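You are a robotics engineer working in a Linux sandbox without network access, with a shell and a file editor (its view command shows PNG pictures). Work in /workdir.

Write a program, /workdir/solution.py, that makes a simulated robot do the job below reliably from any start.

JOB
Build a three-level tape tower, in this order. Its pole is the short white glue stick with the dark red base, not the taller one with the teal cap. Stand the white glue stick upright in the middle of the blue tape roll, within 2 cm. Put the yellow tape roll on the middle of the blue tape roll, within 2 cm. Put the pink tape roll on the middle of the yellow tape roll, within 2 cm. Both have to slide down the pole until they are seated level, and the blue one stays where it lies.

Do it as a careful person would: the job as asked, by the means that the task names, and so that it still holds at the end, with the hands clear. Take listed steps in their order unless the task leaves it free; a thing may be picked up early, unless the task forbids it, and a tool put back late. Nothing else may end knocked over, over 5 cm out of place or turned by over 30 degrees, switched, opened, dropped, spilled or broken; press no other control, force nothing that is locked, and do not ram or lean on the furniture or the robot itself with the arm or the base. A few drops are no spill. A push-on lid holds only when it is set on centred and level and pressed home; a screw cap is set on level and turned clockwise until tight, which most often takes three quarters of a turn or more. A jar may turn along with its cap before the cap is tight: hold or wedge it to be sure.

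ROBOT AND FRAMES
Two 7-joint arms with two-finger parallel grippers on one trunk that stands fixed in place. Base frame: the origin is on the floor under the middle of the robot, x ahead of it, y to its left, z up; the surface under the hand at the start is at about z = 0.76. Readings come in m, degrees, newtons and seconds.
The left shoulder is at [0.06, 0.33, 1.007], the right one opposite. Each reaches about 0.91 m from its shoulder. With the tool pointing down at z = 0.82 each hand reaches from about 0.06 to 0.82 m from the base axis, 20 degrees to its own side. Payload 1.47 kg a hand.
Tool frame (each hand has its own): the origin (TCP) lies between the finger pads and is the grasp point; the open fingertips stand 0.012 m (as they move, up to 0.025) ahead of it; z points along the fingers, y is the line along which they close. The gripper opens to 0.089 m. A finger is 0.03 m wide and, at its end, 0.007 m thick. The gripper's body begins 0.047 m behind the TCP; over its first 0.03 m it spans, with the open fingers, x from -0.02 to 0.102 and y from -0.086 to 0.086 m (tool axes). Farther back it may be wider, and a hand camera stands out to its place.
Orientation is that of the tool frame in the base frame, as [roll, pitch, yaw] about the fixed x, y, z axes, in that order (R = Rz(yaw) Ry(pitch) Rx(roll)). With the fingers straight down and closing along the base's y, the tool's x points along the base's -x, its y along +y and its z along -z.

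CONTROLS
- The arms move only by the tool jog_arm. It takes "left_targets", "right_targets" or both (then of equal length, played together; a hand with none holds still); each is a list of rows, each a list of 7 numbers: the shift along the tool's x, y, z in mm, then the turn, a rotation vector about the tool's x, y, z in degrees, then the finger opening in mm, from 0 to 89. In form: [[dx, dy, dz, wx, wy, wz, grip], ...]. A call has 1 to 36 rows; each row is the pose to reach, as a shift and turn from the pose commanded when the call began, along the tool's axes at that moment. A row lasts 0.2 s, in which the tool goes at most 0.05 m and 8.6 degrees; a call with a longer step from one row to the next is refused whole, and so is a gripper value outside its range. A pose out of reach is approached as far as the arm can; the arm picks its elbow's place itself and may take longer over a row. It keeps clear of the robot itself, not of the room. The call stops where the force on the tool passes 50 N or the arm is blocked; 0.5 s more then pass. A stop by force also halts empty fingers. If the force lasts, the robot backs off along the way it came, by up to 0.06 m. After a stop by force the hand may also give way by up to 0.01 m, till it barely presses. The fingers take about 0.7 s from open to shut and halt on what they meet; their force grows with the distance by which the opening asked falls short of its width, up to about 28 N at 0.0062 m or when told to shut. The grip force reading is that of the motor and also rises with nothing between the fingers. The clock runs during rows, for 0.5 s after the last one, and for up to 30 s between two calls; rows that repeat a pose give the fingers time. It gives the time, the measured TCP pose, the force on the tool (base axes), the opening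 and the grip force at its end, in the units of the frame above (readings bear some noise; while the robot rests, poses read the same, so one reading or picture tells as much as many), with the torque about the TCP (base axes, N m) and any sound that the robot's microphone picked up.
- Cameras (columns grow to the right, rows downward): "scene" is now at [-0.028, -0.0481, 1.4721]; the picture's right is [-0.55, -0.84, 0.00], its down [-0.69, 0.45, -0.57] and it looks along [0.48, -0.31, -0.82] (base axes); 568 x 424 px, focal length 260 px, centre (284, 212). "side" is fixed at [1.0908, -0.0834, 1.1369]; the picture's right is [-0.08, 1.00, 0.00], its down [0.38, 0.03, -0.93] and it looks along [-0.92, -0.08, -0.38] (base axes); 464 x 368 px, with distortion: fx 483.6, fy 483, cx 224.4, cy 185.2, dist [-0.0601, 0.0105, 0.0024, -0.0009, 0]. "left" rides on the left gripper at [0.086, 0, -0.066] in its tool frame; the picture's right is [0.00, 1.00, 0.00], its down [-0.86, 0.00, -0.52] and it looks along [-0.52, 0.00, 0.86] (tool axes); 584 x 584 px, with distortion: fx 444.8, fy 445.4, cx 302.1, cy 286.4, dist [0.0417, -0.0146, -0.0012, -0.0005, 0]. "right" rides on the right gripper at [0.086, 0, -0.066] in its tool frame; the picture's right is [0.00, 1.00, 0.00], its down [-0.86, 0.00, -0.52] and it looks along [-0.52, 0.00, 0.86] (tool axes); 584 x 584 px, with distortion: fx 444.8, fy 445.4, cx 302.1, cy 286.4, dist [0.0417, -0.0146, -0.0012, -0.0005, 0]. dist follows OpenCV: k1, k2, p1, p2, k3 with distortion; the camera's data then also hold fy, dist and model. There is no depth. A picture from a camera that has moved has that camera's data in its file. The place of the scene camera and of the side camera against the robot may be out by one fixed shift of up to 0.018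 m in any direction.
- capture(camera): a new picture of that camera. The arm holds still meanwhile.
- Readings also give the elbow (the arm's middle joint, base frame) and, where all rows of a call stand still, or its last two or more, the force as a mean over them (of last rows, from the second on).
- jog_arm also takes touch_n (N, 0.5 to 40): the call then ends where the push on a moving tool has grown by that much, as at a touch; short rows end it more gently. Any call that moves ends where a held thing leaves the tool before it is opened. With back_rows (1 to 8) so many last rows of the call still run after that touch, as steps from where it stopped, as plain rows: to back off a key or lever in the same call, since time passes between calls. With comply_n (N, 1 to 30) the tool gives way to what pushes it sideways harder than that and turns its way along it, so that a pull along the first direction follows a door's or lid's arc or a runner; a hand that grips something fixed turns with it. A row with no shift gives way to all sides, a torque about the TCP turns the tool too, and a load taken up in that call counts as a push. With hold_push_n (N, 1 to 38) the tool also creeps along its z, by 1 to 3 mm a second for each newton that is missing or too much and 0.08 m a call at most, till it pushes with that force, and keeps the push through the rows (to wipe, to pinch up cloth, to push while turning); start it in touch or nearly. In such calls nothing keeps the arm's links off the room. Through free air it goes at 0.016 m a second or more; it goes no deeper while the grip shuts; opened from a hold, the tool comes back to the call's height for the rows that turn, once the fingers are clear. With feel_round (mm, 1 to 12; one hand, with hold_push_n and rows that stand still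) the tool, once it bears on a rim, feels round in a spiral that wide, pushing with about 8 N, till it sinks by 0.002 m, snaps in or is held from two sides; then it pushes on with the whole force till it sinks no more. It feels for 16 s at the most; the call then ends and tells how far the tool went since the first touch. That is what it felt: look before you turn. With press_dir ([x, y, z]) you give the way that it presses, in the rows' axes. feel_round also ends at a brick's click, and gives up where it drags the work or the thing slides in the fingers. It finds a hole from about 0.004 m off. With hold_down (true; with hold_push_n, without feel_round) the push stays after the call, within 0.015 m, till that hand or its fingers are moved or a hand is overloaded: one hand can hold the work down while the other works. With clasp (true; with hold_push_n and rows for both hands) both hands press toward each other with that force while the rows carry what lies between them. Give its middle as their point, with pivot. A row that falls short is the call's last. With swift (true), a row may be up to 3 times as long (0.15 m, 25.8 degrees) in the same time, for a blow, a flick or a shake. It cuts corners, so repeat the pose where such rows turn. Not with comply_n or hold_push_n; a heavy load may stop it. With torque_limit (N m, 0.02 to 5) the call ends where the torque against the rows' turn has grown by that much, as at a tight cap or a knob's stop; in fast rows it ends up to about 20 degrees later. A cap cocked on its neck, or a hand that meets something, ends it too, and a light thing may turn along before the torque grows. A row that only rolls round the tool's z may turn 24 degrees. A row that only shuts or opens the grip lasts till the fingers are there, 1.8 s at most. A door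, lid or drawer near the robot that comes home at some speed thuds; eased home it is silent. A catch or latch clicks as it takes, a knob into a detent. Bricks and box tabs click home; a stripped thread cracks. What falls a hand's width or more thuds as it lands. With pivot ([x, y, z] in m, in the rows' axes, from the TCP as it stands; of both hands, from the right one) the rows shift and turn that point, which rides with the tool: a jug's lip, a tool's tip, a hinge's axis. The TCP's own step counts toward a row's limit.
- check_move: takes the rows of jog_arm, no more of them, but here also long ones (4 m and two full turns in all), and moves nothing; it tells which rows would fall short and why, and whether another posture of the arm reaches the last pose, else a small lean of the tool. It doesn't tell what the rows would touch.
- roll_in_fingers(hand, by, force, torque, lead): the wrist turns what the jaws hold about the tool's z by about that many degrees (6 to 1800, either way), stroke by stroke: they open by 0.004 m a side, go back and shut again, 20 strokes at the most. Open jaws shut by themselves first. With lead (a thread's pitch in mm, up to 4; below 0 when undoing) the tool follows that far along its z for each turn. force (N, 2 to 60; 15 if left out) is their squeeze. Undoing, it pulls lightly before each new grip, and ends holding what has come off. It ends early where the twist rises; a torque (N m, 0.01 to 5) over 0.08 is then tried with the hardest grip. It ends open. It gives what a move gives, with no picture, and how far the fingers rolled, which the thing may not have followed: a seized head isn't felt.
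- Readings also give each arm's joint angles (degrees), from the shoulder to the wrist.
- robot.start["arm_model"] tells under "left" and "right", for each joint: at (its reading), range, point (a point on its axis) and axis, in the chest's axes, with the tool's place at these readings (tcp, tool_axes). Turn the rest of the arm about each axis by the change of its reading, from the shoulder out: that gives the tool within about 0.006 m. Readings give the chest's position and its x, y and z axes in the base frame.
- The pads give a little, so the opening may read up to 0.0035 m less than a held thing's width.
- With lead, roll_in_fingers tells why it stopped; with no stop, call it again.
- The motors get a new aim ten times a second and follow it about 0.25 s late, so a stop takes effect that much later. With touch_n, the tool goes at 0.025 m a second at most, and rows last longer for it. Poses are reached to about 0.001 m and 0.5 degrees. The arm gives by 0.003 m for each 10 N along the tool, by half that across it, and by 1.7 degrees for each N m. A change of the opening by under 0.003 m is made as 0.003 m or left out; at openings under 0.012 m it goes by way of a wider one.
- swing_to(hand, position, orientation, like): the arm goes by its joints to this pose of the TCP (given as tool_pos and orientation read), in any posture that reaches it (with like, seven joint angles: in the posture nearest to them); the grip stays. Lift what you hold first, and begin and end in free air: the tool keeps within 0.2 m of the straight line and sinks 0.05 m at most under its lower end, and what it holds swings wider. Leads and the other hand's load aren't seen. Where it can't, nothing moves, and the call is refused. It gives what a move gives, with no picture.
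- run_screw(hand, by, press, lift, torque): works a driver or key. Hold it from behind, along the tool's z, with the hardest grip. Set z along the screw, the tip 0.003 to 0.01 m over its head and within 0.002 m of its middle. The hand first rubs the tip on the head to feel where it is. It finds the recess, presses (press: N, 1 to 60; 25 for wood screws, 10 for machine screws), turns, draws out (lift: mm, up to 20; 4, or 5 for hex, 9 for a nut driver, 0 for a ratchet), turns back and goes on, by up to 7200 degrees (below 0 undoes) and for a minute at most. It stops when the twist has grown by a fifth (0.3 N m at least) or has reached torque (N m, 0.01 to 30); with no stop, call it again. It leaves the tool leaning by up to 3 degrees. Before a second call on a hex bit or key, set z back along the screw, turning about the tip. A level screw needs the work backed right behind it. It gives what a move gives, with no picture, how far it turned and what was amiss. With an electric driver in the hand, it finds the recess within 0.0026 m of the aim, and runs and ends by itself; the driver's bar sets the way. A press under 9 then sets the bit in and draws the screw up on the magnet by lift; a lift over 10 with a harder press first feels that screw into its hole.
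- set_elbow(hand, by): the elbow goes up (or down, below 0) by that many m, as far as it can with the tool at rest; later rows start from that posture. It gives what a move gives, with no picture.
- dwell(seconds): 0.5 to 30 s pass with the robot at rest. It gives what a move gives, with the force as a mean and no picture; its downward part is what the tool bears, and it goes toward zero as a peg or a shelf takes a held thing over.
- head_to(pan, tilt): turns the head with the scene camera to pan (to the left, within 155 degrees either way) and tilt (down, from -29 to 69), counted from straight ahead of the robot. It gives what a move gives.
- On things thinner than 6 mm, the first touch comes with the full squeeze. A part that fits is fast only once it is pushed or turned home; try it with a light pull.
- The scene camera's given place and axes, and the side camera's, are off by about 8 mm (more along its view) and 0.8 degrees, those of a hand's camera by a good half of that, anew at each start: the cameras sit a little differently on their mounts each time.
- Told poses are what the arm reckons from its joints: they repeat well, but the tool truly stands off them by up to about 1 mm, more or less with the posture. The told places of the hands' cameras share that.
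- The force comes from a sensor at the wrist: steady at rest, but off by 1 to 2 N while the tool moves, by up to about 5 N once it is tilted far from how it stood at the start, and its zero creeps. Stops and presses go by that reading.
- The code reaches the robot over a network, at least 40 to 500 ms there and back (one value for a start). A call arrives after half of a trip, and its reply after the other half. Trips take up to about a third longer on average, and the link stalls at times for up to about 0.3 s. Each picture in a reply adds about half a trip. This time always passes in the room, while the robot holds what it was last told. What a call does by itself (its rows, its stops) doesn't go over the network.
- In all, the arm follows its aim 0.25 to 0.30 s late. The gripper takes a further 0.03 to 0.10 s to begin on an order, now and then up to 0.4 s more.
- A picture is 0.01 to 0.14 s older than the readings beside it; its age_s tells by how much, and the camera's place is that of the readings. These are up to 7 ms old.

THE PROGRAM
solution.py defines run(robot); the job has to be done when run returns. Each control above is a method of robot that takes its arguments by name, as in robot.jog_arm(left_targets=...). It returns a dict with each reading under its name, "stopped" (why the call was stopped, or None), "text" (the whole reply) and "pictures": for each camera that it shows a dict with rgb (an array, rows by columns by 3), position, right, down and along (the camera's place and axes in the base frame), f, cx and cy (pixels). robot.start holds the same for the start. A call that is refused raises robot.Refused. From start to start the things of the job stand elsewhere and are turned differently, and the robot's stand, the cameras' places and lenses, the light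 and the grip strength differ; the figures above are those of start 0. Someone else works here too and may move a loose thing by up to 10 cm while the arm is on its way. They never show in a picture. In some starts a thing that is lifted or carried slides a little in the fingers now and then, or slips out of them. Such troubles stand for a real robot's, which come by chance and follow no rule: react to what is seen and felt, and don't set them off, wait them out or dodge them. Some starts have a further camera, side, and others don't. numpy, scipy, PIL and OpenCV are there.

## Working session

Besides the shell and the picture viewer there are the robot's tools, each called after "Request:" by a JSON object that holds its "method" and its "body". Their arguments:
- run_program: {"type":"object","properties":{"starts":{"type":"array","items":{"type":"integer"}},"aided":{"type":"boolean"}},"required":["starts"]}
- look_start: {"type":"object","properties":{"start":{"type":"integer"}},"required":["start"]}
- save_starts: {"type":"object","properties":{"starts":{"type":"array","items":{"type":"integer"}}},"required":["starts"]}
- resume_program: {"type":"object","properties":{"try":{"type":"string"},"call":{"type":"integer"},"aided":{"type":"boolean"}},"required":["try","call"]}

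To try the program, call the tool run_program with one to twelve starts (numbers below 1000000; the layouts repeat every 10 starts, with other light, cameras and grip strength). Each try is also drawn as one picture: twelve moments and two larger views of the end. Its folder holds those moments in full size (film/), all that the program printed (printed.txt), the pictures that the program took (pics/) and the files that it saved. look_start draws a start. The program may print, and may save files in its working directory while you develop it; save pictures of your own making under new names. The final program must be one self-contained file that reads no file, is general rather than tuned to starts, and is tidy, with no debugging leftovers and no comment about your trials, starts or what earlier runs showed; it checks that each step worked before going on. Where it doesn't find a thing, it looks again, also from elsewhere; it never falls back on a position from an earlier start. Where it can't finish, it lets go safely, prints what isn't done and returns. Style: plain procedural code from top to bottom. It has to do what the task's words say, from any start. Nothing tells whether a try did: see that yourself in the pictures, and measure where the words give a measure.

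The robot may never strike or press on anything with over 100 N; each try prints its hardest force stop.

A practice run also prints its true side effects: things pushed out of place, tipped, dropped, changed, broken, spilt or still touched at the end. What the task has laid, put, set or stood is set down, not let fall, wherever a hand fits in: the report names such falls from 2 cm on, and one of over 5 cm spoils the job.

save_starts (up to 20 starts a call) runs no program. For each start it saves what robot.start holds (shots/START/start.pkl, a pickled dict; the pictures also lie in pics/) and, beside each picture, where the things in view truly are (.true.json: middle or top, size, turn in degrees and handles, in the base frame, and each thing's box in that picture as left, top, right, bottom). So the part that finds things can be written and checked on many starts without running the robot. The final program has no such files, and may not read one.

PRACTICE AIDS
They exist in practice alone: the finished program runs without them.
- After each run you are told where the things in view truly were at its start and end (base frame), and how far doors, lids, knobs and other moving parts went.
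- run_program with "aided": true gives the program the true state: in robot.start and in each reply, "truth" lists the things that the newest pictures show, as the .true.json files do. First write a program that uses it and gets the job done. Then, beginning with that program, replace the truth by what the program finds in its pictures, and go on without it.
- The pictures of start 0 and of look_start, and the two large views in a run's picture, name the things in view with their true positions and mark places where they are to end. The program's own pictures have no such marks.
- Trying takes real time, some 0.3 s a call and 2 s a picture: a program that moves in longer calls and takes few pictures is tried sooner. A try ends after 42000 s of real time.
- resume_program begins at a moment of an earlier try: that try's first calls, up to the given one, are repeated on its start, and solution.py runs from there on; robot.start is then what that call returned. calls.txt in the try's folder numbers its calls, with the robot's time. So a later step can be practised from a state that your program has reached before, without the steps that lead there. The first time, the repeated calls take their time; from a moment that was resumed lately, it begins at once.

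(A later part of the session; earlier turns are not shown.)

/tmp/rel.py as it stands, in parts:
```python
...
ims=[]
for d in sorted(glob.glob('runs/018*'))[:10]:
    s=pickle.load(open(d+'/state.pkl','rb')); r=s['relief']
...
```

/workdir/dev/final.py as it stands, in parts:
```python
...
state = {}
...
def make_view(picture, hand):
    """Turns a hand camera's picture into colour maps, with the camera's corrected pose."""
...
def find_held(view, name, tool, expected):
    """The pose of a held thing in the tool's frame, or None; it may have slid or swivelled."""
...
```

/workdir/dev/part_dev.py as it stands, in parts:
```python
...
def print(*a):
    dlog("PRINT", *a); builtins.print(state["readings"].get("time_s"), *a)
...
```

Request:
{"method": "run_program", "body": {"starts": [130,131,132,133,134,135,136,137,138,139], "aided": true}}

```text
start 130: the program ran to its end; ended at 159 s after 101 calls; force stops 0; side effects: none; picture: runs/022_start130/film.png
truly, at the start (base frame, m): empty glue stick middle [0.588, -0.257, 0.797], turned 156.0 degrees; white craft table top [0.85, 0.3, 0.76], turned -90.0 degrees; yellow washi tape middle [0.519, -0.156, 0.767], turned -119.0 degrees; blue washi tape middle [0.628, -0.16, 0.767], turned -90.0 degrees; pink washi tape middle [0.436, -0.076, 0.767], turned 11.0 degrees; green washi tape middle [0.57, 0.075, 0.767], turned -90.0 degrees; black ink pad lid middle [0.716, -0.435, 0.773], turned -74.0 degrees; black ink pad middle [0.716, -0.435, 0.767], turned -74.0 degrees; teal ink pad lid middle [0.707, -0.331, 0.773], turned -85.0 degrees; teal ink pad middle [0.707, -0.331, 0.767], turned -85.0 degrees; coral ink pad lid middle [0.712, -0.232, 0.773], turned -97.0 degrees; coral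 ink pad middle [0.712, -0.232, 0.767], turned -97.0 degrees; ink blending tool middle [0.72, -0.15, 0.797], turned -90.0 degrees; leaf stamp middle [0.808, -0.472, 0.771], turned -10.0 degrees; amen stamp middle [0.788, -0.312, 0.771], turned -99.0 degrees; paste spatula middle [0.791, -0.072, 0.769], turned 6.0 degrees
truly, at the end (base frame, m): empty glue stick middle [0.627, -0.161, 0.797], turned -175.0 degrees; white craft table top [0.85, 0.3, 0.76], turned -90.0 degrees; yellow washi tape middle [0.628, -0.16, 0.782], turned -123.0 degrees; blue washi tape middle [0.628, -0.16, 0.767], turned -90.0 degrees; pink washi tape middle [0.627, -0.161, 0.797], turned -6.0 degrees; black ink pad lid middle [0.716, -0.435, 0.773], turned -74.0 degrees; heart print wing cutout middle [0.7, 0.531, 0.761], its own corners [[0.685, 0.552, 0.76], [0.676, 0.52, 0.761], [0.713, 0.497, 0.765], [0.727, 0.557, 0.76]], 100% lying open; seven-leaf sprig cutout middle [0.709, 0.558, 0.762], its own corners [[0.682, 0.576, 0.763], [0.691, 0.549, 0.762], [0.727, 0.541, 0.762], [0.736, 0.563, 0.762]], 100% lying open; teal ink pad lid middle [0.707, -0.331, 0.773], turned -85.0 degrees; small lace butterfly middle [0.715, 0.54, 0.762], its own corners [[0.691, 0.56, 0.761], [0.691, 0.519, 0.762], [0.736, 0.511, 0.763], [0.741, 0.564, 0.761]], 100% lying open; spotted lace butterfly middle [0.746, 0.552, 0.763], its own corners [[0.724, 0.572, 0.763], [0.724, 0.532, 0.763], [0.765, 0.514, 0.763], [0.765, 0.59, 0.763]], 100% lying open; jar lid middle [0.785, 0.423, 0.809], turned -78.0 degrees; texture paste jar middle [0.785, 0.423, 0.786], turned -78.0 degrees; long-winged lace butterfly middle [0.764, 0.563, 0.761], its own corners [[0.741, 0.58, 0.761], [0.746, 0.54, 0.762], [0.788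, 0.54, 0.761], [0.779, 0.593, 0.762]], 100% lying open; coral ink pad lid middle [0.712, -0.232, 0.773], turned -97.0 degrees
158.8 The tower stands.

start 131: the program ran to its end; ended at 187 s after 113 calls; force stops 0; side effects: none; picture: runs/022_start131/film.png
truly, at the start (base frame, m): empty glue stick middle [0.756, -0.033, 0.797], turned -68.0 degrees; white craft table top [0.95, 0.3, 0.76], turned -90.0 degrees; yellow washi tape middle [0.559, 0.258, 0.767], turned -112.0 degrees; blue washi tape middle [0.617, -0.078, 0.767], turned -90.0 degrees; pink washi tape middle [0.518, -0.038, 0.767], turned 125.0 degrees; green washi tape middle [0.67, 0.34, 0.767], turned -90.0 degrees; jar lid middle [0.885, 0.423, 0.809], turned -78.0 degrees
truly, at the end (base frame, m): empty glue stick middle [0.617, -0.078, 0.797], turned -67.0 degrees; white craft table top [0.95, 0.3, 0.76], turned -90.0 degrees; yellow washi tape middle [0.618, -0.079, 0.782], turned -141.0 degrees; blue washi tape middle [0.617, -0.078, 0.767], turned -90.0 degrees; pink washi tape middle [0.617, -0.078, 0.797], turned 117.0 degrees; green washi tape middle [0.67, 0.34, 0.767], turned -90.0 degrees
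186.6 The tower stands.

start 132: the program ran to its end; ended at 269 s after 160 calls; force stops 0; side effects: none; picture: runs/022_start132/film.png
truly, at the start (base frame, m): empty glue stick middle [0.575, 0.0, 0.797], turned 17.0 degrees; white craft table top [0.9, 0.25, 0.76], turned -90.0 degrees; yellow washi tape middle [0.68, 0.194, 0.767], turned 91.0 degrees; blue washi tape middle [0.491, 0.173, 0.767], turned -90.0 degrees; pink washi tape middle [0.496, -0.029, 0.767], turned -177.0 degrees; ink blending tool middle [0.77, -0.2, 0.797], turned -90.0 degrees; green washi tape middle [0.62, 0.335, 0.767], turned -90.0 degrees; coral ink pad lid middle [0.762, -0.282, 0.773], turned -97.0 degrees; coral ink pad middle [0.762, -0.282, 0.767], turned -97.0 degrees; paste spatula middle [0.842, -0.122, 0.769], turned 6.0 degrees
truly, at the end (base frame, m): empty glue stick middle [0.491, 0.173, 0.797], turned -152.0 degrees; white craft table top [0.9, 0.25, 0.76], turned -90.0 degrees; yellow washi tape middle [0.491, 0.173, 0.782], turned -36.0 degrees; blue washi tape middle [0.491, 0.173, 0.767], turned -90.0 degrees; pink washi tape middle [0.491, 0.172, 0.797], turned -36.0 degrees; green washi tape middle [0.62, 0.335, 0.767], turned -90.0 degrees; heart print wing cutout middle [0.75, 0.481, 0.761], its own corners [[0.735, 0.502, 0.76], [0.726, 0.47, 0.761], [0.763, 0.447, 0.765], [0.777, 0.507, 0.76]], 100% lying open; teal ink pad lid middle [0.757, -0.381, 0.773], turned -85.0 degrees; black ink pad lid middle [0.766, -0.485, 0.773], turned -74.0 degrees; seven-leaf sprig cutout middle [0.759, 0.508, 0.762], its own corners [[0.732, 0.526, 0.763], [0.741, 0.5, 0.762], [0.777, 0.491, 0.762], [0.786, 0.513, 0.762]], 100%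 lying open; teal ink pad middle [0.757, -0.381, 0.767], turned -85.0 degrees; small lace butterfly middle [0.765, 0.49, 0.762], its own corners [[0.741, 0.51, 0.761], [0.741, 0.47, 0.762], [0.786, 0.461, 0.763], [0.791, 0.515, 0.761]], 100% lying open
71.4 Setback: the glue stick has slipped in the fingers
73.4 Setback: the glue stick has slipped in the fingers
97.5 Setback: the glue stick has slipped in the fingers
269.2 The tower stands.

start 133: the program ran to its end; ended at 188 s after 108 calls; force stops 0; side effects: none; picture: runs/022_start133/film.png
truly, at the start (base frame, m): empty glue stick middle [0.722, 0.013, 0.797], turned 82.0 degrees; white craft table top [0.85, 0.3, 0.76], turned -90.0 degrees; yellow washi tape middle [0.659, 0.199, 0.767], turned -13.0 degrees; blue washi tape middle [0.681, 0.098, 0.767], turned -90.0 degrees; pink washi tape middle [0.472, -0.087, 0.767], turned 173.0 degrees; green washi tape middle [0.483, 0.22, 0.767], turned -90.0 degrees; jar lid middle [0.785, 0.423, 0.809], turned -78.0 degrees; texture paste jar middle [0.785, 0.423, 0.786], turned -78.0 degrees; heart print wing cutout middle [0.7, 0.531, 0.761], its own corners [[0.685, 0.552, 0.76], [0.676, 0.52, 0.761], [0.713, 0.497, 0.765], [0.727, 0.557, 0.76]], 100% lying open; ink blending tool middle [0.72, -0.15, 0.797], turned -90.0 degrees; coral ink pad lid middle [0.712, -0.232, 0.773], turned -97.0 degrees; small lace butterfly middle [0.715, 0.54, 0.762], its own corners [[0.691, 0.56, 0.761], [0.691, 0.519, 0.762], [0.736, 0.511, 0.763], [0.741, 0.564, 0.761]], 100% lying open; coral ink pad middle [0.712, -0.232, 0.767], turned -97.0 degrees; seven-leaf sprig cutout middle [0.709, 0.558, 0.762], its own corners [[0.682, 0.576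, 0.763], [0.691, 0.549, 0.762], [0.727, 0.541, 0.762], [0.736, 0.563, 0.762]], 100% lying open; leaf stencil middle [0.84, 0.271, 0.761], its own corners [[0.76, 0.344, 0.761], [0.767, 0.191, 0.762], [0.919, 0.198, 0.762], [0.912, 0.351, 0.762]], 100% lying open; long rose cutout middle [0.734, 0.548, 0.761], its own corners [[0.693, 0.576, 0.761], [0.721, 0.531, 0.761], [0.78, 0.526, 0.761], [0.716, 0.581, 0.761]], 100% lying open
truly, at the end (base frame, m): empty glue stick middle [0.681, 0.098, 0.797], turned 87.0 degrees; white craft table top [0.85, 0.3, 0.76], turned -90.0 degrees; yellow washi tape middle [0.683, 0.096, 0.782], turned -49.0 degrees; blue washi tape middle [0.681, 0.098, 0.767], turned -90.0 degrees; pink washi tape middle [0.682, 0.097, 0.797], turned -142.0 degrees; green washi tape middle [0.483, 0.22, 0.767], turned -90.0 degrees; black ink pad lid middle [0.716, -0.435, 0.773], turned -74.0 degrees; heart print wing cutout middle [0.7, 0.531, 0.761], its own corners [[0.685, 0.552, 0.76], [0.676, 0.52, 0.761], [0.713, 0.497, 0.765], [0.727, 0.557, 0.76]], 100% lying open; black ink pad middle [0.716, -0.435, 0.767], turned -74.0 degrees; teal ink pad lid middle [0.707, -0.331, 0.773], turned -85.0 degrees; seven-leaf sprig cutout middle [0.709, 0.558, 0.762], its own corners [[0.682, 0.576, 0.763], [0.691, 0.549, 0.762], [0.727, 0.541, 0.762], [0.736, 0.563, 0.762]], 100% lying open; small lace butterfly middle [0.715, 0.54, 0.762], its own corners [[0.691, 0.56, 0.761], [0.691, 0.519, 0.762], [0.736, 0.511, 0.763], [0.741, 0.564, 0.761]], 100% lying open; teal ink pad middle [0.707, -0.331, 0.767], turned -85.0 degrees; spotted lace butterfly middle [0.746, 0.552, 0.763], its own corners [[0.724, 0.572, 0.763], [0.724, 0.532, 0.763],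 [0.765, 0.514, 0.763], [0.765, 0.59, 0.763]], 100% lying open; jar lid middle [0.785, 0.423, 0.809], turned -78.0 degrees; texture paste jar middle [0.785, 0.423, 0.786], turned -78.0 degrees
187.9 The tower stands.

start 134: the program ran to its end; ended at 237 s after 124 calls; force stops 0; side effects: none; picture: runs/022_start134/film.png
truly, at the start (base frame, m): empty glue stick middle [0.67, -0.096, 0.797], turned -57.0 degrees; white craft table top [0.9, 0.3, 0.76], turned -90.0 degrees; yellow washi tape middle [0.536, -0.009, 0.767], turned -45.0 degrees; blue washi tape middle [0.504, -0.127, 0.767], turned -90.0 degrees; pink washi tape middle [0.462, 0.04, 0.767], turned 12.0 degrees; green washi tape middle [0.62, 0.174, 0.767], turned -90.0 degrees; ink blending tool middle [0.77, -0.15, 0.797], turned -90.0 degrees; coral ink pad lid middle [0.762, -0.232, 0.773], turned -97.0 degrees; coral ink pad middle [0.762, -0.232, 0.767], turned -97.0 degrees; teal ink pad lid middle [0.757, -0.331, 0.773], turned -85.0 degrees; paste spatula middle [0.841, -0.072, 0.769], turned 6.0 degrees; teal ink pad middle [0.757, -0.331, 0.767], turned -85.0 degrees
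truly, at the end (base frame, m): empty glue stick middle [0.503, -0.126, 0.797], turned 59.0 degrees; white craft table top [0.9, 0.3, 0.76], turned -90.0 degrees; yellow washi tape middle [0.503, -0.127, 0.782], turned -170.0 degrees; blue washi tape middle [0.504, -0.127, 0.767], turned -90.0 degrees; pink washi tape middle [0.503, -0.126, 0.797], turned -126.0 degrees; black ink pad lid middle [0.766, -0.435, 0.773], turned -74.0 degrees; heart print wing cutout middle [0.75, 0.531, 0.761], its own corners [[0.735, 0.552, 0.76], [0.726, 0.52, 0.761], [0.763, 0.497, 0.765], [0.777, 0.557, 0.76]], 100% lying open; green washi tape middle [0.62, 0.174, 0.767], turned -90.0 degrees; teal ink pad lid middle [0.757, -0.331, 0.773], turned -85.0 degrees; seven-leaf sprig cutout middle [0.759, 0.558, 0.762], its own corners [[0.732, 0.576, 0.763], [0.741, 0.549, 0.762], [0.777, 0.541, 0.762], [0.786, 0.563, 0.762]], 100% lying open; small lace butterfly middle [0.765, 0.54, 0.762], its own corners [[0.741, 0.56, 0.761], [0.741, 0.519, 0.762], [0.786, 0.511, 0.763], [0.791, 0.564, 0.761]], 100% lying open
77.9 Setback: the glue stick has slipped in the fingers
236.4 The tower stands.

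start 135: the program ran to its end; ended at 189 s after 116 calls; force stops 0; side effects: none; picture: runs/022_start135/film.png
truly, at the start (base frame, m): empty glue stick middle [0.735, 0.228, 0.797], turned 143.0 degrees; white craft table top [0.9, 0.35, 0.76], turned -90.0 degrees; yellow washi tape middle [0.69, 0.074, 0.767], turned 51.0 degrees; blue washi tape middle [0.596, -0.217, 0.767], turned -90.0 degrees; pink washi tape middle [0.526, -0.128, 0.767], turned -160.0 degrees; teal ink pad lid middle [0.757, -0.281, 0.773], turned -85.0 degrees; heart print wing cutout middle [0.75, 0.581, 0.761], its own corners [[0.735, 0.602, 0.76], [0.726, 0.57, 0.761], [0.763, 0.547, 0.765], [0.777, 0.607, 0.76]], 100% lying open; teal ink pad middle [0.757, -0.281, 0.767], turned -85.0 degrees; seven-leaf sprig cutout middle [0.759, 0.608, 0.762], its own corners [[0.732, 0.626, 0.763], [0.741, 0.599, 0.762], [0.777, 0.591, 0.762], [0.786, 0.613, 0.762]], 100% lying open; small lace butterfly middle [0.765, 0.59, 0.762], its own corners [[0.741, 0.61, 0.761], [0.741, 0.569, 0.762], [0.786, 0.561, 0.763], [0.791, 0.614, 0.761]], 100% lying open; coral ink pad lid middle [0.762, -0.182, 0.773], turned -97.0 degrees; coral ink pad middle [0.762, -0.182, 0.767], turned -97.0 degrees; black ink pad lid middle [0.766, -0.385, 0.773], turned -74.0 degrees; long rose cutout middle [0.784, 0.598, 0.761], its own corners [[0.743, 0.626, 0.761], [0.771, 0.581, 0.761], [0.83, 0.576, 0.761], [0.766, 0.631, 0.761]], 100% lying open; black ink pad middle [0.766, -0.385, 0.767], turned -74.0 degrees; thin-veined lace butterfly middle [0.793, 0.602, 0.762], its own corners [[0.773, 0.622, 0.763], [0.773, 0.586, 0.763], [0.813, 0.573, 0.762], [0.804, 0.635, 0.762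]], 100% lying open
truly, at the end (base frame, m): empty glue stick middle [0.597, -0.218, 0.797], turned 106.0 degrees; white craft table top [0.9, 0.35, 0.76], turned -90.0 degrees; yellow washi tape middle [0.598, -0.218, 0.782], turned -51.0 degrees; blue washi tape middle [0.596, -0.217, 0.767], turned -90.0 degrees; pink washi tape middle [0.597, -0.217, 0.797], turned 169.0 degrees; green washi tape middle [0.62, 0.185, 0.767], turned -90.0 degrees; black ink pad lid middle [0.766, -0.385, 0.773], turned -74.0 degrees; black ink pad middle [0.766, -0.385, 0.767], turned -74.0 degrees; heart print wing cutout middle [0.75, 0.581, 0.761], its own corners [[0.735, 0.602, 0.76], [0.726, 0.57, 0.761], [0.763, 0.547, 0.765], [0.777, 0.607, 0.76]], 100% lying open
188.8 The tower stands.

start 136: the program ran to its end; ended at 209 s after 120 calls; force stops 0; side effects: none; picture: runs/022_start136/film.png
truly, at the start (base frame, m): empty glue stick middle [0.683, 0.156, 0.797], turned -119.0 degrees; white craft table top [0.85, 0.35, 0.76], turned -90.0 degrees; yellow washi tape middle [0.614, 0.336, 0.767], turned -16.0 degrees; blue washi tape middle [0.418, 0.124, 0.767], turned -90.0 degrees; pink washi tape middle [0.592, -0.092, 0.767], turned 33.0 degrees; green washi tape middle [0.57, 0.223, 0.767], turned -90.0 degrees; ink blending tool middle [0.72, -0.1, 0.797], turned -90.0 degrees; coral ink pad lid middle [0.712, -0.182, 0.773], turned -97.0 degrees; coral ink pad middle [0.712, -0.182, 0.767], turned -97.0 degrees; paste spatula middle [0.792, -0.022, 0.769], turned 6.0 degrees; teal ink pad lid middle [0.707, -0.281, 0.773], turned -85.0 degrees; teal ink pad middle [0.707, -0.281, 0.767], turned -85.0 degrees
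truly, at the end (base frame, m): empty glue stick middle [0.418, 0.123, 0.797], turned 107.0 degrees; white craft table top [0.85, 0.35, 0.76], turned -90.0 degrees; yellow washi tape middle [0.417, 0.121, 0.782], turned -166.0 degrees; blue washi tape middle [0.418, 0.124, 0.767], turned -90.0 degrees; pink washi tape middle [0.418, 0.123, 0.797], turned 161.0 degrees; green washi tape middle [0.57, 0.223, 0.767], turned -90.0 degrees; black ink pad lid middle [0.716, -0.385, 0.773], turned -74.0 degrees; black ink pad middle [0.716, -0.385, 0.767], turned -74.0 degrees; heart print wing cutout middle [0.7, 0.581, 0.761], its own corners [[0.685, 0.602, 0.76], [0.676, 0.57, 0.761], [0.713, 0.547, 0.765], [0.727, 0.607, 0.76]], 100% lying open; small lace butterfly middle [0.715, 0.59, 0.762], its own corners [[0.691, 0.61, 0.761], [0.691, 0.569, 0.762], [0.736, 0.561, 0.763], [0.741, 0.614, 0.761]], 100% lying open; seven-leaf sprig cutout middle [0.709, 0.608, 0.762], its own corners [[0.682, 0.626, 0.763], [0.691, 0.599, 0.762], [0.727, 0.591, 0.762], [0.736, 0.613, 0.762]], 100% lying open; teal ink pad lid middle [0.707, -0.281, 0.773], turned -85.0 degrees; jar lid middle [0.785, 0.473, 0.809], turned -78.0 degrees; spotted lace butterfly middle [0.746, 0.602, 0.763], its own corners [[0.724, 0.622, 0.763], [0.724, 0.582, 0.763], [0.765, 0.564, 0.763], [0.765, 0.64, 0.763]], 100% lying open; texture paste jar middle [0.785, 0.473, 0.786], turned -78.0 degrees
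208.6 The tower stands.

start 137: the program ran to its end; ended at 183 s after 109 calls; force stops 0; side effects: none; picture: runs/022_start137/film.png
truly, at the start (base frame, m): empty glue stick middle [0.615, 0.185, 0.797], turned 132.0 degrees; white craft table top [0.85, 0.35, 0.76], turned -90.0 degrees; yellow washi tape middle [0.459, 0.317, 0.767], turned 169.0 degrees; blue washi tape middle [0.502, 0.169, 0.767], turned -90.0 degrees; pink washi tape middle [0.432, -0.014, 0.767], turned -131.0 degrees; green washi tape middle [0.538, 0.27, 0.767], turned -90.0 degrees; ink blending tool middle [0.72, -0.1, 0.797], turned -90.0 degrees; coral ink pad lid middle [0.712, -0.182, 0.773], turned -97.0 degrees; coral ink pad middle [0.712, -0.182, 0.767], turned -97.0 degrees; paste spatula middle [0.792, -0.022, 0.769], turned 6.0 degrees; teal ink pad lid middle [0.707, -0.281, 0.773], turned -85.0 degrees; teal ink pad middle [0.707, -0.281, 0.767], turned -85.0 degrees; jar lid middle [0.785, 0.473, 0.809], turned -78.0 degrees
truly, at the end (base frame, m): empty glue stick middle [0.502, 0.169, 0.797], turned 7.0 degrees; white craft table top [0.85, 0.35, 0.76], turned -90.0 degrees; yellow washi tape middle [0.504, 0.169, 0.782], turned 130.0 degrees; blue washi tape middle [0.502, 0.169, 0.767], turned -90.0 degrees; pink washi tape middle [0.502, 0.169, 0.797], turned -66.0 degrees; green washi tape middle [0.538, 0.27, 0.767], turned -90.0 degrees; black ink pad lid middle [0.716, -0.385, 0.773], turned -74.0 degrees; black ink pad middle [0.716, -0.385, 0.767], turned -74.0 degrees; heart print wing cutout middle [0.7, 0.581, 0.761], its own corners [[0.685, 0.602, 0.76], [0.676, 0.57, 0.761], [0.713, 0.547, 0.765], [0.727,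 0.607, 0.76]], 100% lying open; small lace butterfly middle [0.715, 0.59, 0.762], its own corners [[0.691, 0.61, 0.761], [0.691, 0.569, 0.762], [0.736, 0.561, 0.763], [0.741, 0.614, 0.761]], 100% lying open; teal ink pad lid middle [0.707, -0.281, 0.773], turned -85.0 degrees; jar lid middle [0.785, 0.473, 0.809], turned -78.0 degrees; spotted lace butterfly middle [0.746, 0.602, 0.763], its own corners [[0.724, 0.622, 0.763], [0.724, 0.582, 0.763], [0.765, 0.564, 0.763], [0.765, 0.64, 0.763]], 100% lying open; texture paste jar middle [0.785, 0.473, 0.786], turned -78.0 degrees
182.7 The tower stands.

start 138: the program ran to its end; ended at 186 s after 110 calls; force stops 0; side effects: none; picture: runs/022_start138/film.png
truly, at the start (base frame, m): empty glue stick middle [0.646, -0.218, 0.797], turned -131.0 degrees; white craft table top [0.9, 0.3, 0.76], turned -90.0 degrees; yellow washi tape middle [0.472, 0.18, 0.767], turned 149.0 degrees; blue washi tape middle [0.712, 0.008, 0.767], turned -90.0 degrees; pink washi tape middle [0.493, 0.038, 0.767], turned -26.0 degrees; green washi tape middle [0.62, 0.152, 0.767], turned -90.0 degrees; ink blending tool middle [0.77, -0.15, 0.797], turned -90.0 degrees; coral ink pad lid middle [0.762, -0.232, 0.773], turned -97.0 degrees; coral ink pad middle [0.762, -0.232, 0.767], turned -97.0 degrees
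truly, at the end (base frame, m): empty glue stick middle [0.712, 0.009, 0.797], turned -114.0 degrees; white craft table top [0.9, 0.3, 0.76], turned -90.0 degrees; yellow washi tape middle [0.713, 0.009, 0.782], turned 142.0 degrees; blue washi tape middle [0.712, 0.008, 0.767], turned -90.0 degrees; pink washi tape middle [0.712, 0.009, 0.797], turned -18.0 degrees; heart print wing cutout middle [0.75, 0.531, 0.761], its own corners [[0.735, 0.552, 0.76], [0.726, 0.52, 0.761], [0.763, 0.497, 0.765], [0.777, 0.557, 0.76]], 100% lying open; black ink pad lid middle [0.766, -0.435, 0.773], turned -74.0 degrees; black ink pad middle [0.766, -0.435, 0.767], turned -74.0 degrees; teal ink pad lid middle [0.757, -0.331, 0.773], turned -85.0 degrees; seven-leaf sprig cutout middle [0.759, 0.558, 0.762], its own corners [[0.732, 0.576, 0.763], [0.741, 0.549, 0.762], [0.777, 0.541, 0.762], [0.786, 0.563, 0.762]], 100% lying open; small lace butterfly middle [0.765, 0.54, 0.762], its own corners [[0.741, 0.56, 0.761], [0.741, 0.519, 0.762], [0.786, 0.511, 0.763], [0.791, 0.564, 0.761]], 100% lying open; green washi tape middle [0.62, 0.152, 0.767], turned -90.0 degrees
186.4 The tower stands.

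start 139: the program ran to its end; ended at 218 s after 113 calls; force stops 0; side effects: none; picture: runs/022_start139/film.png
truly, at the start (base frame, m): empty glue stick middle [0.782, 0.144, 0.797], turned 174.0 degrees; white craft table top [0.95, 0.3, 0.76], turned -90.0 degrees; yellow washi tape middle [0.555, 0.347, 0.767], turned -49.0 degrees; blue washi tape middle [0.712, 0.007, 0.767], turned -90.0 degrees; pink washi tape middle [0.631, -0.175, 0.767], turned -129.0 degrees; green washi tape middle [0.67, 0.286, 0.767], turned -90.0 degrees; ink blending tool middle [0.82, -0.15, 0.797], turned -90.0 degrees; coral ink pad lid middle [0.812, -0.232, 0.773], turned -97.0 degrees; coral ink pad middle [0.812, -0.232, 0.767], turned -97.0 degrees
truly, at the end (base frame, m): empty glue stick middle [0.712, 0.007, 0.797], turned 142.0 degrees; white craft table top [0.95, 0.3, 0.76], turned -90.0 degrees; yellow washi tape middle [0.714, 0.006, 0.782], turned -77.0 degrees; blue washi tape middle [0.712, 0.006, 0.767], turned -90.0 degrees; pink washi tape middle [0.713, 0.007, 0.797], turned -116.0 degrees; green washi tape middle [0.67, 0.286, 0.767], turned -90.0 degrees
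217.4 The tower stands.
```

```bash
cd /workdir && sed -i 's#runs/018\*#runs/022*#' /tmp/rel.py && python3 /tmp/rel.py | cut -c1-60; for s in 132 134; do echo == $s; grep -n -B7 -A6 "PRINT Setback" runs/022_start$s/detail.txt | grep -v "where {" | cut -c1-200 | head -48; done; grep -l "SWING" runs/022*/detail.txt
```

```text
runs/022_start130 min x carried 0.434 max z 0.88 bare first 
runs/022_start131 min x carried 0.516 max z 0.878 bare first
runs/022_start132 min x carried 0.49 max z 0.88 bare first x
runs/022_start133 min x carried 0.47 max z 0.88 bare first x
runs/022_start134 min x carried 0.461 max z 0.878 bare first
runs/022_start135 min x carried 0.52 max z 0.879 bare first 
runs/022_start136 min x carried 0.416 max z 0.88 bare first 
runs/022_start137 min x carried 0.431 max z 0.88 bare first 
runs/022_start138 min x carried 0.468 max z 0.878 bare first
runs/022_start139 min x carried 0.551 max z 0.883 bare first
== 132
65-  #34 63.6 l n13 [ 5.729e-01 -1.000e-04  8.201e-01] [180   0 -33] j [ 43  37 -12  91   9  53  -6] o 0.043 g 0.1 F [0.1, -0.1, 0.2]  
66-  #35 65.0 l n2 [ 5.729e-01 -1.000e-04  8.203e-01] [180   0 -33] j [ 43  36 -12  91   9  53  -6] o 0.0189 g 21.8 F [0.0, -0.2, 0.2]  
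67-  #36 66.2 l n3 [ 5.748e-01 -3.000e-04  8.504e-01] [-180    0  -33] j [ 43  35 -13  89   8  57  -5] o 0.0189 g 21.0 F [-0.1, -0.2, 0.1]  
68- #37 pic 13 next_step>transfer>stack>see_hold [('stick', [0.576, -0.001, 0.827], 0), ('yellow', [0.68, 0.194, 0.767], 0), ('blue', [0.491, 0.173, 0.767], 0), ('pink', [0.496, -0.029, 0.767], 0), ('
69-* find_held ['stick'] -> [[0.0002, 0.0, 0.0603], [-0.0071, 0.0026, -1.0]] 0.5s
70-  #38 68.9 l n7 [0.5582 0.0349 0.85  ] [180   0   6] j [ 47  29 -20  99  12  54  28] o 0.0189 g 21.3 F [0.2, 0.0, -0.1]  
71-  #39 71.4 l n7 [0.543  0.0691 0.8516] [-180    0   43] j [ 54  25 -29 107  15  52  61] o 0.0171 g 27.7 F [-0.1, 0.1, 0.1]  
72:PRINT Setback: the glue stick has slipped in the fingers
73- #40 pic 14 empty_hand>succeeds>put_down_nearby>see_hold [('stick', [0.547, 0.069, 0.798], 6), ('yellow', [0.68, 0.194, 0.767], 0), ('blue', [0.491, 0.173, 0.767], 0), ('pink', [0.496, -0.029, 0.76
74-* find_held ['stick'] -> [[0.0005, 0.0025, 0.0927], [0.0177, -0.0432, -0.9989]] 0.6s
75-  #41 73.4 l n4 [0.5439 0.0692 0.8835] [180   0  43] j [ 54  22 -30 105  13  56  63] o 0.0101 g 0.0 F [0.0, 0.0, 0.0] stopped in row 4 (left hand): the held thing left the tool; the commanded pose 
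76:PRINT Setback: the glue stick has slipped in the fingers
77-  #42 74.6 l n2 [0.5438 0.0692 0.8832] [-180    0   43] j [ 54  23 -30 105  13  56  63] o 0.0301 g 0.0 F [0.2, 0.0, -0.2]  
78-  #43 75.8 l n3 [0.5433 0.0697 0.9006] [-180    0   43] j [ 55  21 -30 104  12  58  63] o 0.0301 g 0.1 F [0.2, 0.0, -0.1]  
79-  #44 78.3 l n10 [0.476  0.1782 0.9006] [180 -16 -20] j [ 52 -11 -33 144 -11  29   8] o 0.0889 g 0.0 F [0.0, -0.1, 0.0]  
80- #45 pic 15 succeeds>next_step>inspect_tower>look_at [('stick', [0.513, 0.041, 0.77], 90), ('yellow', [0.68, 0.194, 0.767], 0), ('blue', [0.491, 0.173, 0.767], 0), ('pink', [0.496, -0.029, 0.767], 
81-* read_tower [3] -> True 0.2s
--
95-  #51 88.5 l n2 [0.4962 0.0261 0.8234] [-180  -60   43] j [ 95  44 -46 111 -38  52 126] o 0.0308 g 0.0 F [0.2, -0.1, 0.2]  
96-  #52 90.9 l n9 [0.4971 0.0268 0.7884] [-180  -60   43] j [ 93  49 -44 110 -37  50 129] o 0.0308 g 0.0 F [0.0, -0.1, 0.3]  
97-  #53 92.1 l n2 [0.4971 0.0269 0.7885] [-180  -60   43] j [ 93  49 -44 110 -37  50 129] o 0.0189 g 23.3 F [0.2, 0.0, 0.3]  
98-  #54 93.3 l n3 [0.496  0.0261 0.8184] [-180  -60   43] j [ 95  45 -46 111 -38  52 127] o 0.0189 g 23.5 F [0.3, -0.3, 0.1]  
99-  #55 94.5 l n3 [0.4957 0.0264 0.848 ] [-180  -60   43] j [ 96  41 -47 112 -39  55 125] o 0.0189 g 23.5 F [0.0, -0.2, 0.2]  
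100-  #56 96.5 l n7 [0.5532 0.074  0.8484] [180 -30  38] j [ 71  26 -38 116 -23  37  93] o 0.0189 g 23.8 F [0.2, -0.2, 0.1]  
101-  #57 97.5 l n6 [0.5533 0.0725 0.8485] [180 -13  37] j [ 56  23 -27 112  -3  42  70] o 0.0091 g 0.0 F [-0.4, -0.5, 0.0] stopped in row 3 (left hand): the held thing left the tool; the commanded po
102:PRINT Setback: the glue stick has slipped in the fingers
103-  #58 98.7 l n2 [0.5534 0.0726 0.8487] [180 -13  37] j [ 56  23 -27 112  -3  42  71] o 0.029 g 0.1 F [0.1, -0.1, 0.1]  
104-  #59 100.3 l n5 [0.5531 0.0731 0.9001] [180 -13  37] j [ 57  18 -27 109  -5  49  71] o 0.029 g 0.1 F [-0.3, 0.0, 0.3]  
105-  #60 102.7 l n9 [0.4761 0.1778 0.9013] [-180  -16  -20] j [ 50 -10 -30 144 -10  30   7] o 0.0889 g 0.0 F [-0.3, -0.3, 0.2]  
106- #61 pic 18 succeeds>next_step>inspect_tower>look_at [('stick', [0.549, 0.069, 0.77], 90), ('yellow', [0.68, 0.194, 0.767], 0), ('blue', [0.491, 0.173, 0.767], 0), ('pink', [0.496, -0.029, 0.767],
107-* read_tower [3] -> True 0.0s
== 134
64-  #33 69.8 r n14 [ 0.6684 -0.0972  0.819 ] [-180  -10   21] j [ 33  39 -15  92  14  42  -8] o 0.0431 g 0.0 F [0.1, 0.3, 0.1]  
65-  #34 71.4 r n2 [ 0.6683 -0.0973  0.8188] [-180  -10   21] j [ 33  39 -15  92  14  42  -8] o 0.0187 g 14.9 F [0.1, 0.4, 0.1]  
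66-  #35 73.0 r n4 [ 0.6686 -0.0969  0.8492] [-180  -10   21] j [ 34  36 -16  90  13  45  -8] o 0.0187 g 15.3 F [0.2, 0.3, 0.1]  
67- #36 pic 13 next_step>transfer>stack>see_hold [('stick', [0.671, -0.096, 0.827], 0), ('yellow', [0.536, -0.009, 0.767], 0), ('blue', [0.504, -0.127, 0.767], 0), ('pink', [0.462, 0.04, 0.767], 0), (
68-* find_held ['stick'] -> [[-0.008, 0.0005, 0.0591], [0.1787, 0.0077, -0.9839]] 0.3s
69-  #37 75.8 r n6 [ 0.6354 -0.1119  0.8494] [-180  -10   52] j [ 25  30  -7 100  13  43 -41] o 0.0187 g 0.1 F [0.1, 0.4, 0.6]  
70-  #38 77.9 r n6 [ 0.6033 -0.1259  0.8489] [180 -10  83] j [ 17  26   1 104  12  46 -73] o 0.0167 g 20.4 F [0.1, 0.3, 0.3]  
71:PRINT Setback: the glue stick has slipped in the fingers
72- #39 pic 14 empty_hand>succeeds>put_down_nearby>see_hold [('stick', [0.603, -0.126, 0.797], 2), ('yellow', [0.536, -0.009, 0.767], 0), ('blue', [0.504, -0.127, 0.767], 0), ('pink', [0.462, 0.04, 0.
73-* find_held ['stick'] -> [[-0.0137, -0.0009, 0.0844], [0.1977, 0.0205, -0.9801]] 0.3s
74-  #40 80.4 r n3 [ 0.6032 -0.1258  0.8754] [180 -10  83] j [ 17  23   1 103  12  50 -72] o 0.0167 g 19.5 F [0.2, 0.3, -0.3]  
75-  #41 82.4 r n6 [ 0.6147 -0.1255  0.8755] [180 -11  52] j [ 25  23  -7 106  12  43 -41] o 0.0167 g 20.0 F [0.3, 0.5, -0.1]  
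76-  #42 84.5 r n6 [ 0.6276 -0.1221  0.8748] [-180  -11   20] j [ 33  24 -14 104   9  41  -6] o 0.0167 g 19.7 F [0.2, 0.6, -0.1]  
77-  #43 86.7 r n7 [ 0.6273 -0.1222  0.8512] [180 -11  20] j [ 33  26 -14 106  10  37  -6] o 0.0167 g 19.6 F [0.4, 0.5, -0.1]  
runs/022_start131/detail.txt
runs/022_start132/detail.txt
runs/022_start133/detail.txt
runs/022_start136/detail.txt
runs/022_start137/detail.txt
```

View /workdir/view/rel.png

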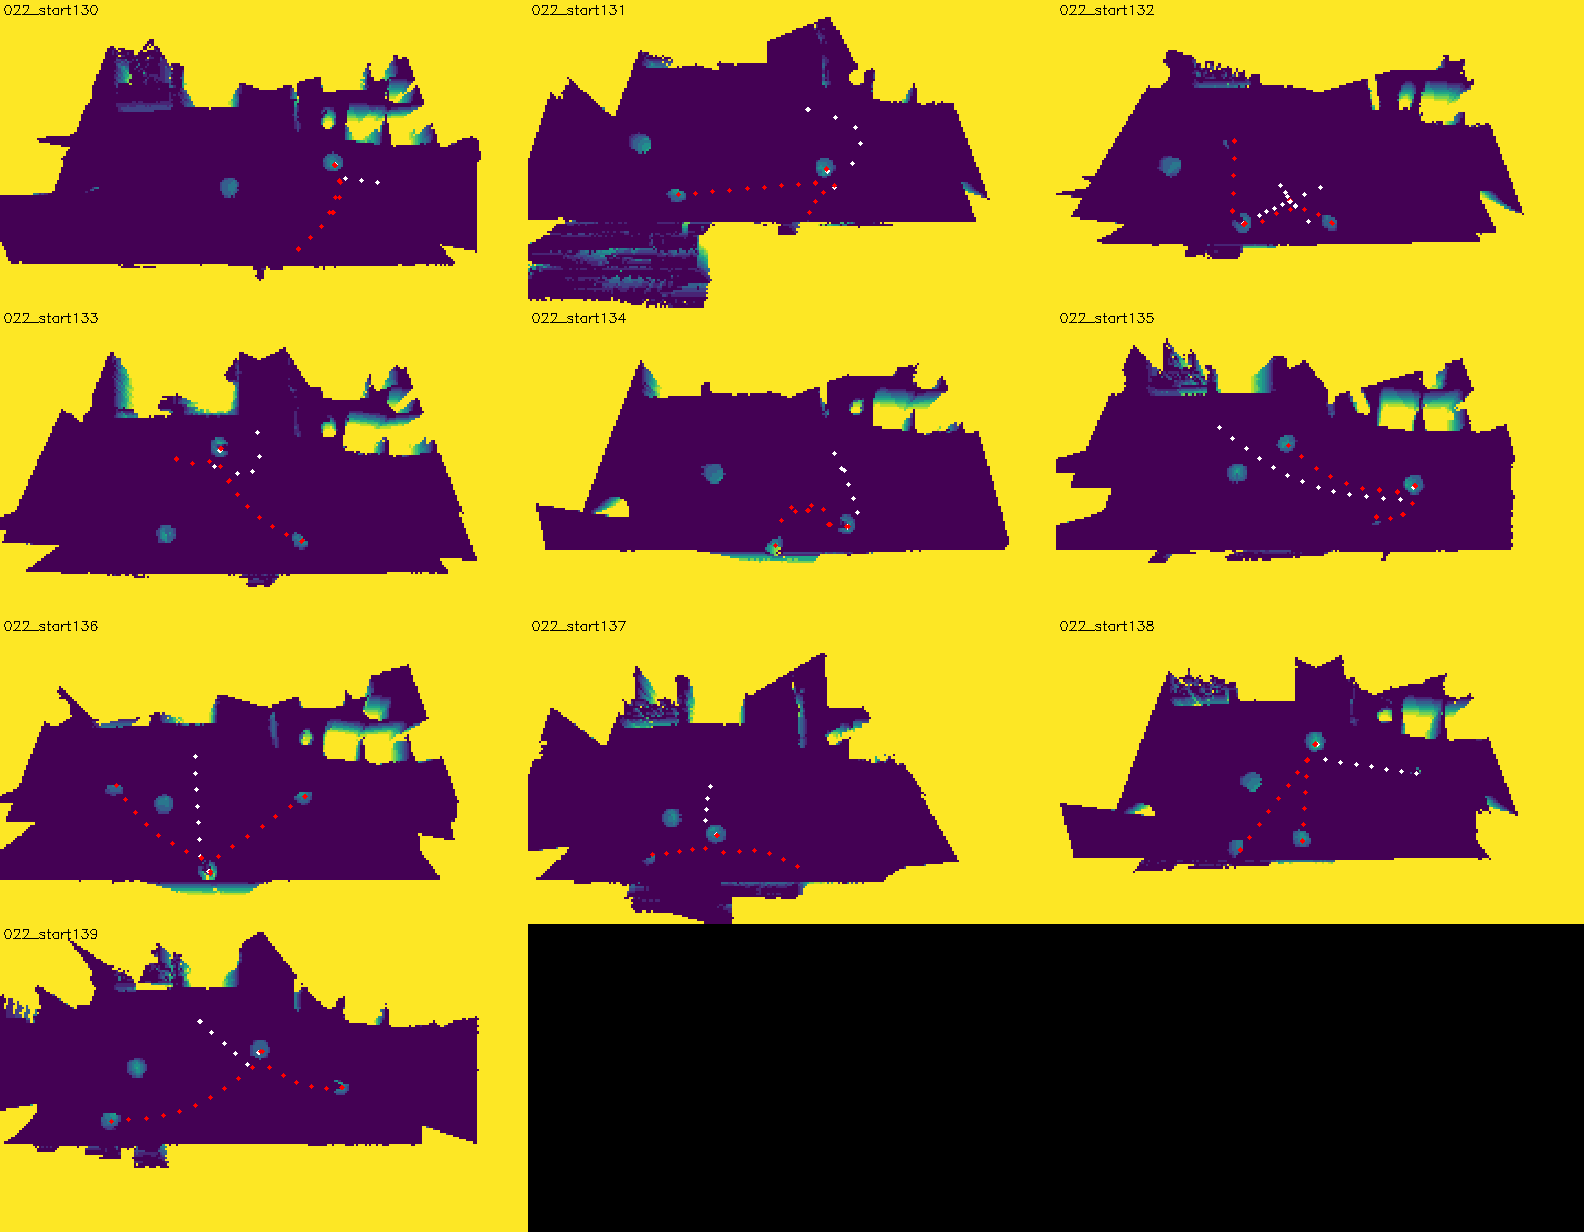

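```bash
cd /workdir && grep -n -A42 "^def find_held" dev/part_see.py; cat > /tmp/h322.py <<'E'
import pickle,json,numpy as np,sys,cv2
sys.path.insert(0,'/workdir/dev')
import final as F
s=pickle.load(open('runs/021_start322/state.pkl','rb')); F.state.update(s)
L=pickle.load(open('runs/021_start322/log.pkl','rb'))
e=[e for e in L if e['hand']=='left' and e['load']=='stick'][0]
tcp,turn=e['pose']; p=e['pic']; C=np.array([p['right'],p['down'],p['along']]); loc=C@turn; off=(np.array(p['position'])-tcp)@turn
for a,b in ((121,123),(182,184),(205,207),(227,230)):
    held=e['held']
    for i in (a,b):
        j=json.load(open(f'runs/020_start322/pics/{i:03d}_left.json')); pic=dict(p); 
        pic.update({k:j[k] for k in ('position','right','down','along') if k in j}); pic['rgb']=cv2.imread(f'runs/020_start322/pics/{i:03d}_left.png')[...,::-1].copy()
        Cn=np.array([pic['right'],pic['down'],pic['along']]); R=Cn.T@loc; T=np.array(pic['position'])-R@off
        F.state['readings']={'left_opening':0.0187 if i==a else 0.0167}; F.state['load']='stick'
        h=F.find_held(F.make_view(pic,'left'),'stick',(T,R),held)
        print(i,'tcp',T.round(4),None if h is None else (h[0].round(4),h[1].round(3),'foot above table mm',round(1000*((T+R@h[0])[2]-s['table']),1)))
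        if h is not None: held=h
E
python3 /tmp/h322.py; grep -n -A8 "#43 86.7" runs/022_start134/detail.txt | cut -c1-210
```

```text
330:def find_held(view, name, tool, expected):
331-    """The pose of a held thing in the tool's frame, or None; it may have slid or swivelled."""
332-    tcp, turn = tool
333-    foot, axis = expected
334-    half = height_of(name) / 2
335-    pitch = np.arctan2(axis[0], -axis[2])
336-    across = np.cross(axis, [0, 1, 0])
337-
338-    def poses_of(rows):
339-        axes = unit(np.column_stack([np.sin(pitch + rows[:, 3]), rows[:, 4], -np.cos(pitch + rows[:, 3])]))
340-        middles = foot + half * axis + rows[:, :1] * axis + rows[:, 1:2] * across
341-        middles[:, 1] = rows[:, 2]
342-        return tcp + (middles - half * axes) @ turn.T, axes @ turn.T
343-
344-    def score(feet, axes):
345-        stray = np.abs(((feet - tcp) @ turn - foot) @ across)
346-        return thing_score(view, name, feet, axes) - np.minimum(10 * stray, 0.05)
347-
348-    random = np.random.default_rng(0)
349-    guesses = random.normal(0, [0.003, 0.003, 0.0008, 0.06, 0.01], (12000, 5))
350-    guesses[2000:7000, 0] = random.uniform(-half - 0.012, 0.0, 5000)
351-    guesses[7000:] = random.uniform([-half - 0.012, -0.012, -0.002, -0.5, -0.04],
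352-                                    [0.006, 0.012, 0.002, 0.5, 0.04], (5000, 5))
353-    (found, pointing), mark = best_fit(score, poses_of, guesses, rounds=25)
354-    return ((found - tcp) @ turn, pointing @ turn) if mark > FAIR_FIT else None
355-
356-
121 tcp [0.5634 0.0919 0.85  ] (array([-0.0085, -0.0006,  0.0585]), array([ 0.182,  0.008, -0.984]), 'foot above table mm', np.float64(29.3))
123 tcp [0.5128 0.0876 0.8513] (array([-0.0145, -0.0026,  0.0909]), array([ 0.247,  0.038, -0.968]), 'foot above table mm', np.float64(-2.3))
182 tcp [0.5697 0.063  0.8507] (array([-0.0007,  0.    ,  0.0608]), array([ 0.005, -0.008, -1.   ]), 'foot above table mm', np.float64(28.3))
184 tcp [0.5368 0.0768 0.852 ] (array([ 0.0052, -0.0028,  0.1044]), array([-0.079,  0.038, -0.996]), 'foot above table mm', np.float64(-14.0))
205 tcp [0.5744 0.0586 0.8501] (array([-0.0013, -0.0004,  0.0601]), array([-0.001, -0.   , -1.   ]), 'foot above table mm', np.float64(28.4))
207 tcp [0.5407 0.073  0.8511] (array([-0.002 , -0.0027,  0.093 ]), array([-0.061,  0.038, -0.998]), 'foot above table mm', np.float64(-3.5))
227 tcp [0.5706 0.059  0.8506] (array([-0.0009, -0.0003,  0.0606]), array([-0.007,  0.   , -1.   ]), 'foot above table mm', np.float64(28.4))
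230 tcp [0.5087 0.0926 0.852 ] (array([0.0076, 0.0018, 0.099 ]), array([-0.06 , -0.026, -0.998]), 'foot above table mm', np.float64(-8.6))
77:  #43 86.7 r n7 [ 0.6273 -0.1222  0.8512] [180 -11  20] j [ 33  26 -14 106  10  37  -6] o 0.0167 g 19.6 F [0.4, 0.5, -0.1]  
78-  #44 88.6 r n15 [ 0.6273 -0.122   0.8489] [180 -11  20] j [ 33  26 -14 106  10  37  -6] o 0.0167 g 20.0 F [0.3, 0.4, 0.3] stopped in row 5 (right hand): the force on the tool changed by as much as was asked
79-* lower ['right', 'stick'] -> 0.0036 3.7s
80-  #45 90.1 r n2 [ 0.6273 -0.1221  0.8489] [180 -11  20] j [ 33  26 -14 106  10  37  -6] o 0.0363 g 0.0 F [0.3, 0.4, 0.1]  
81-  #46 91.9 r n5 [ 0.6273 -0.122   0.8999] [180 -11  20] j [ 33  22 -14 104   8  44  -5] o 0.0363 g 0.1 F [0.3, 0.4, 0.2]  
82-  #47 93.9 r n6 [ 0.4898 -0.133   0.8998] [-180  -19   24] j [ 37  -5 -13 141  -2  25   1] o 0.0889 g 0.3 F [0.1, 0.3, 0.0]  
83- #48 pic 15 succeeds>next_step>inspect_tower>look_at [('stick', [0.629, -0.12, 0.797], 0), ('yellow', [0.536, -0.009, 0.767], 0), ('blue', [0.504, -0.127, 0.767], 0), ('pink', [0.462, 0.04, 0.767], 0), ('gre
84-* read_tower [3] -> True 0.1s
85-    where {'yellow': [0.5368, -0.0095, 0.7598], 'pink': [0.4644, 0.0443, 0.7608], 'green': [0.6297, 0.1818, 0.76], 'blue': [0.5045, -0.1272, 0.7598], 'stick': [0.6299, -0.1202, 0.7598]} ['blue']
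```

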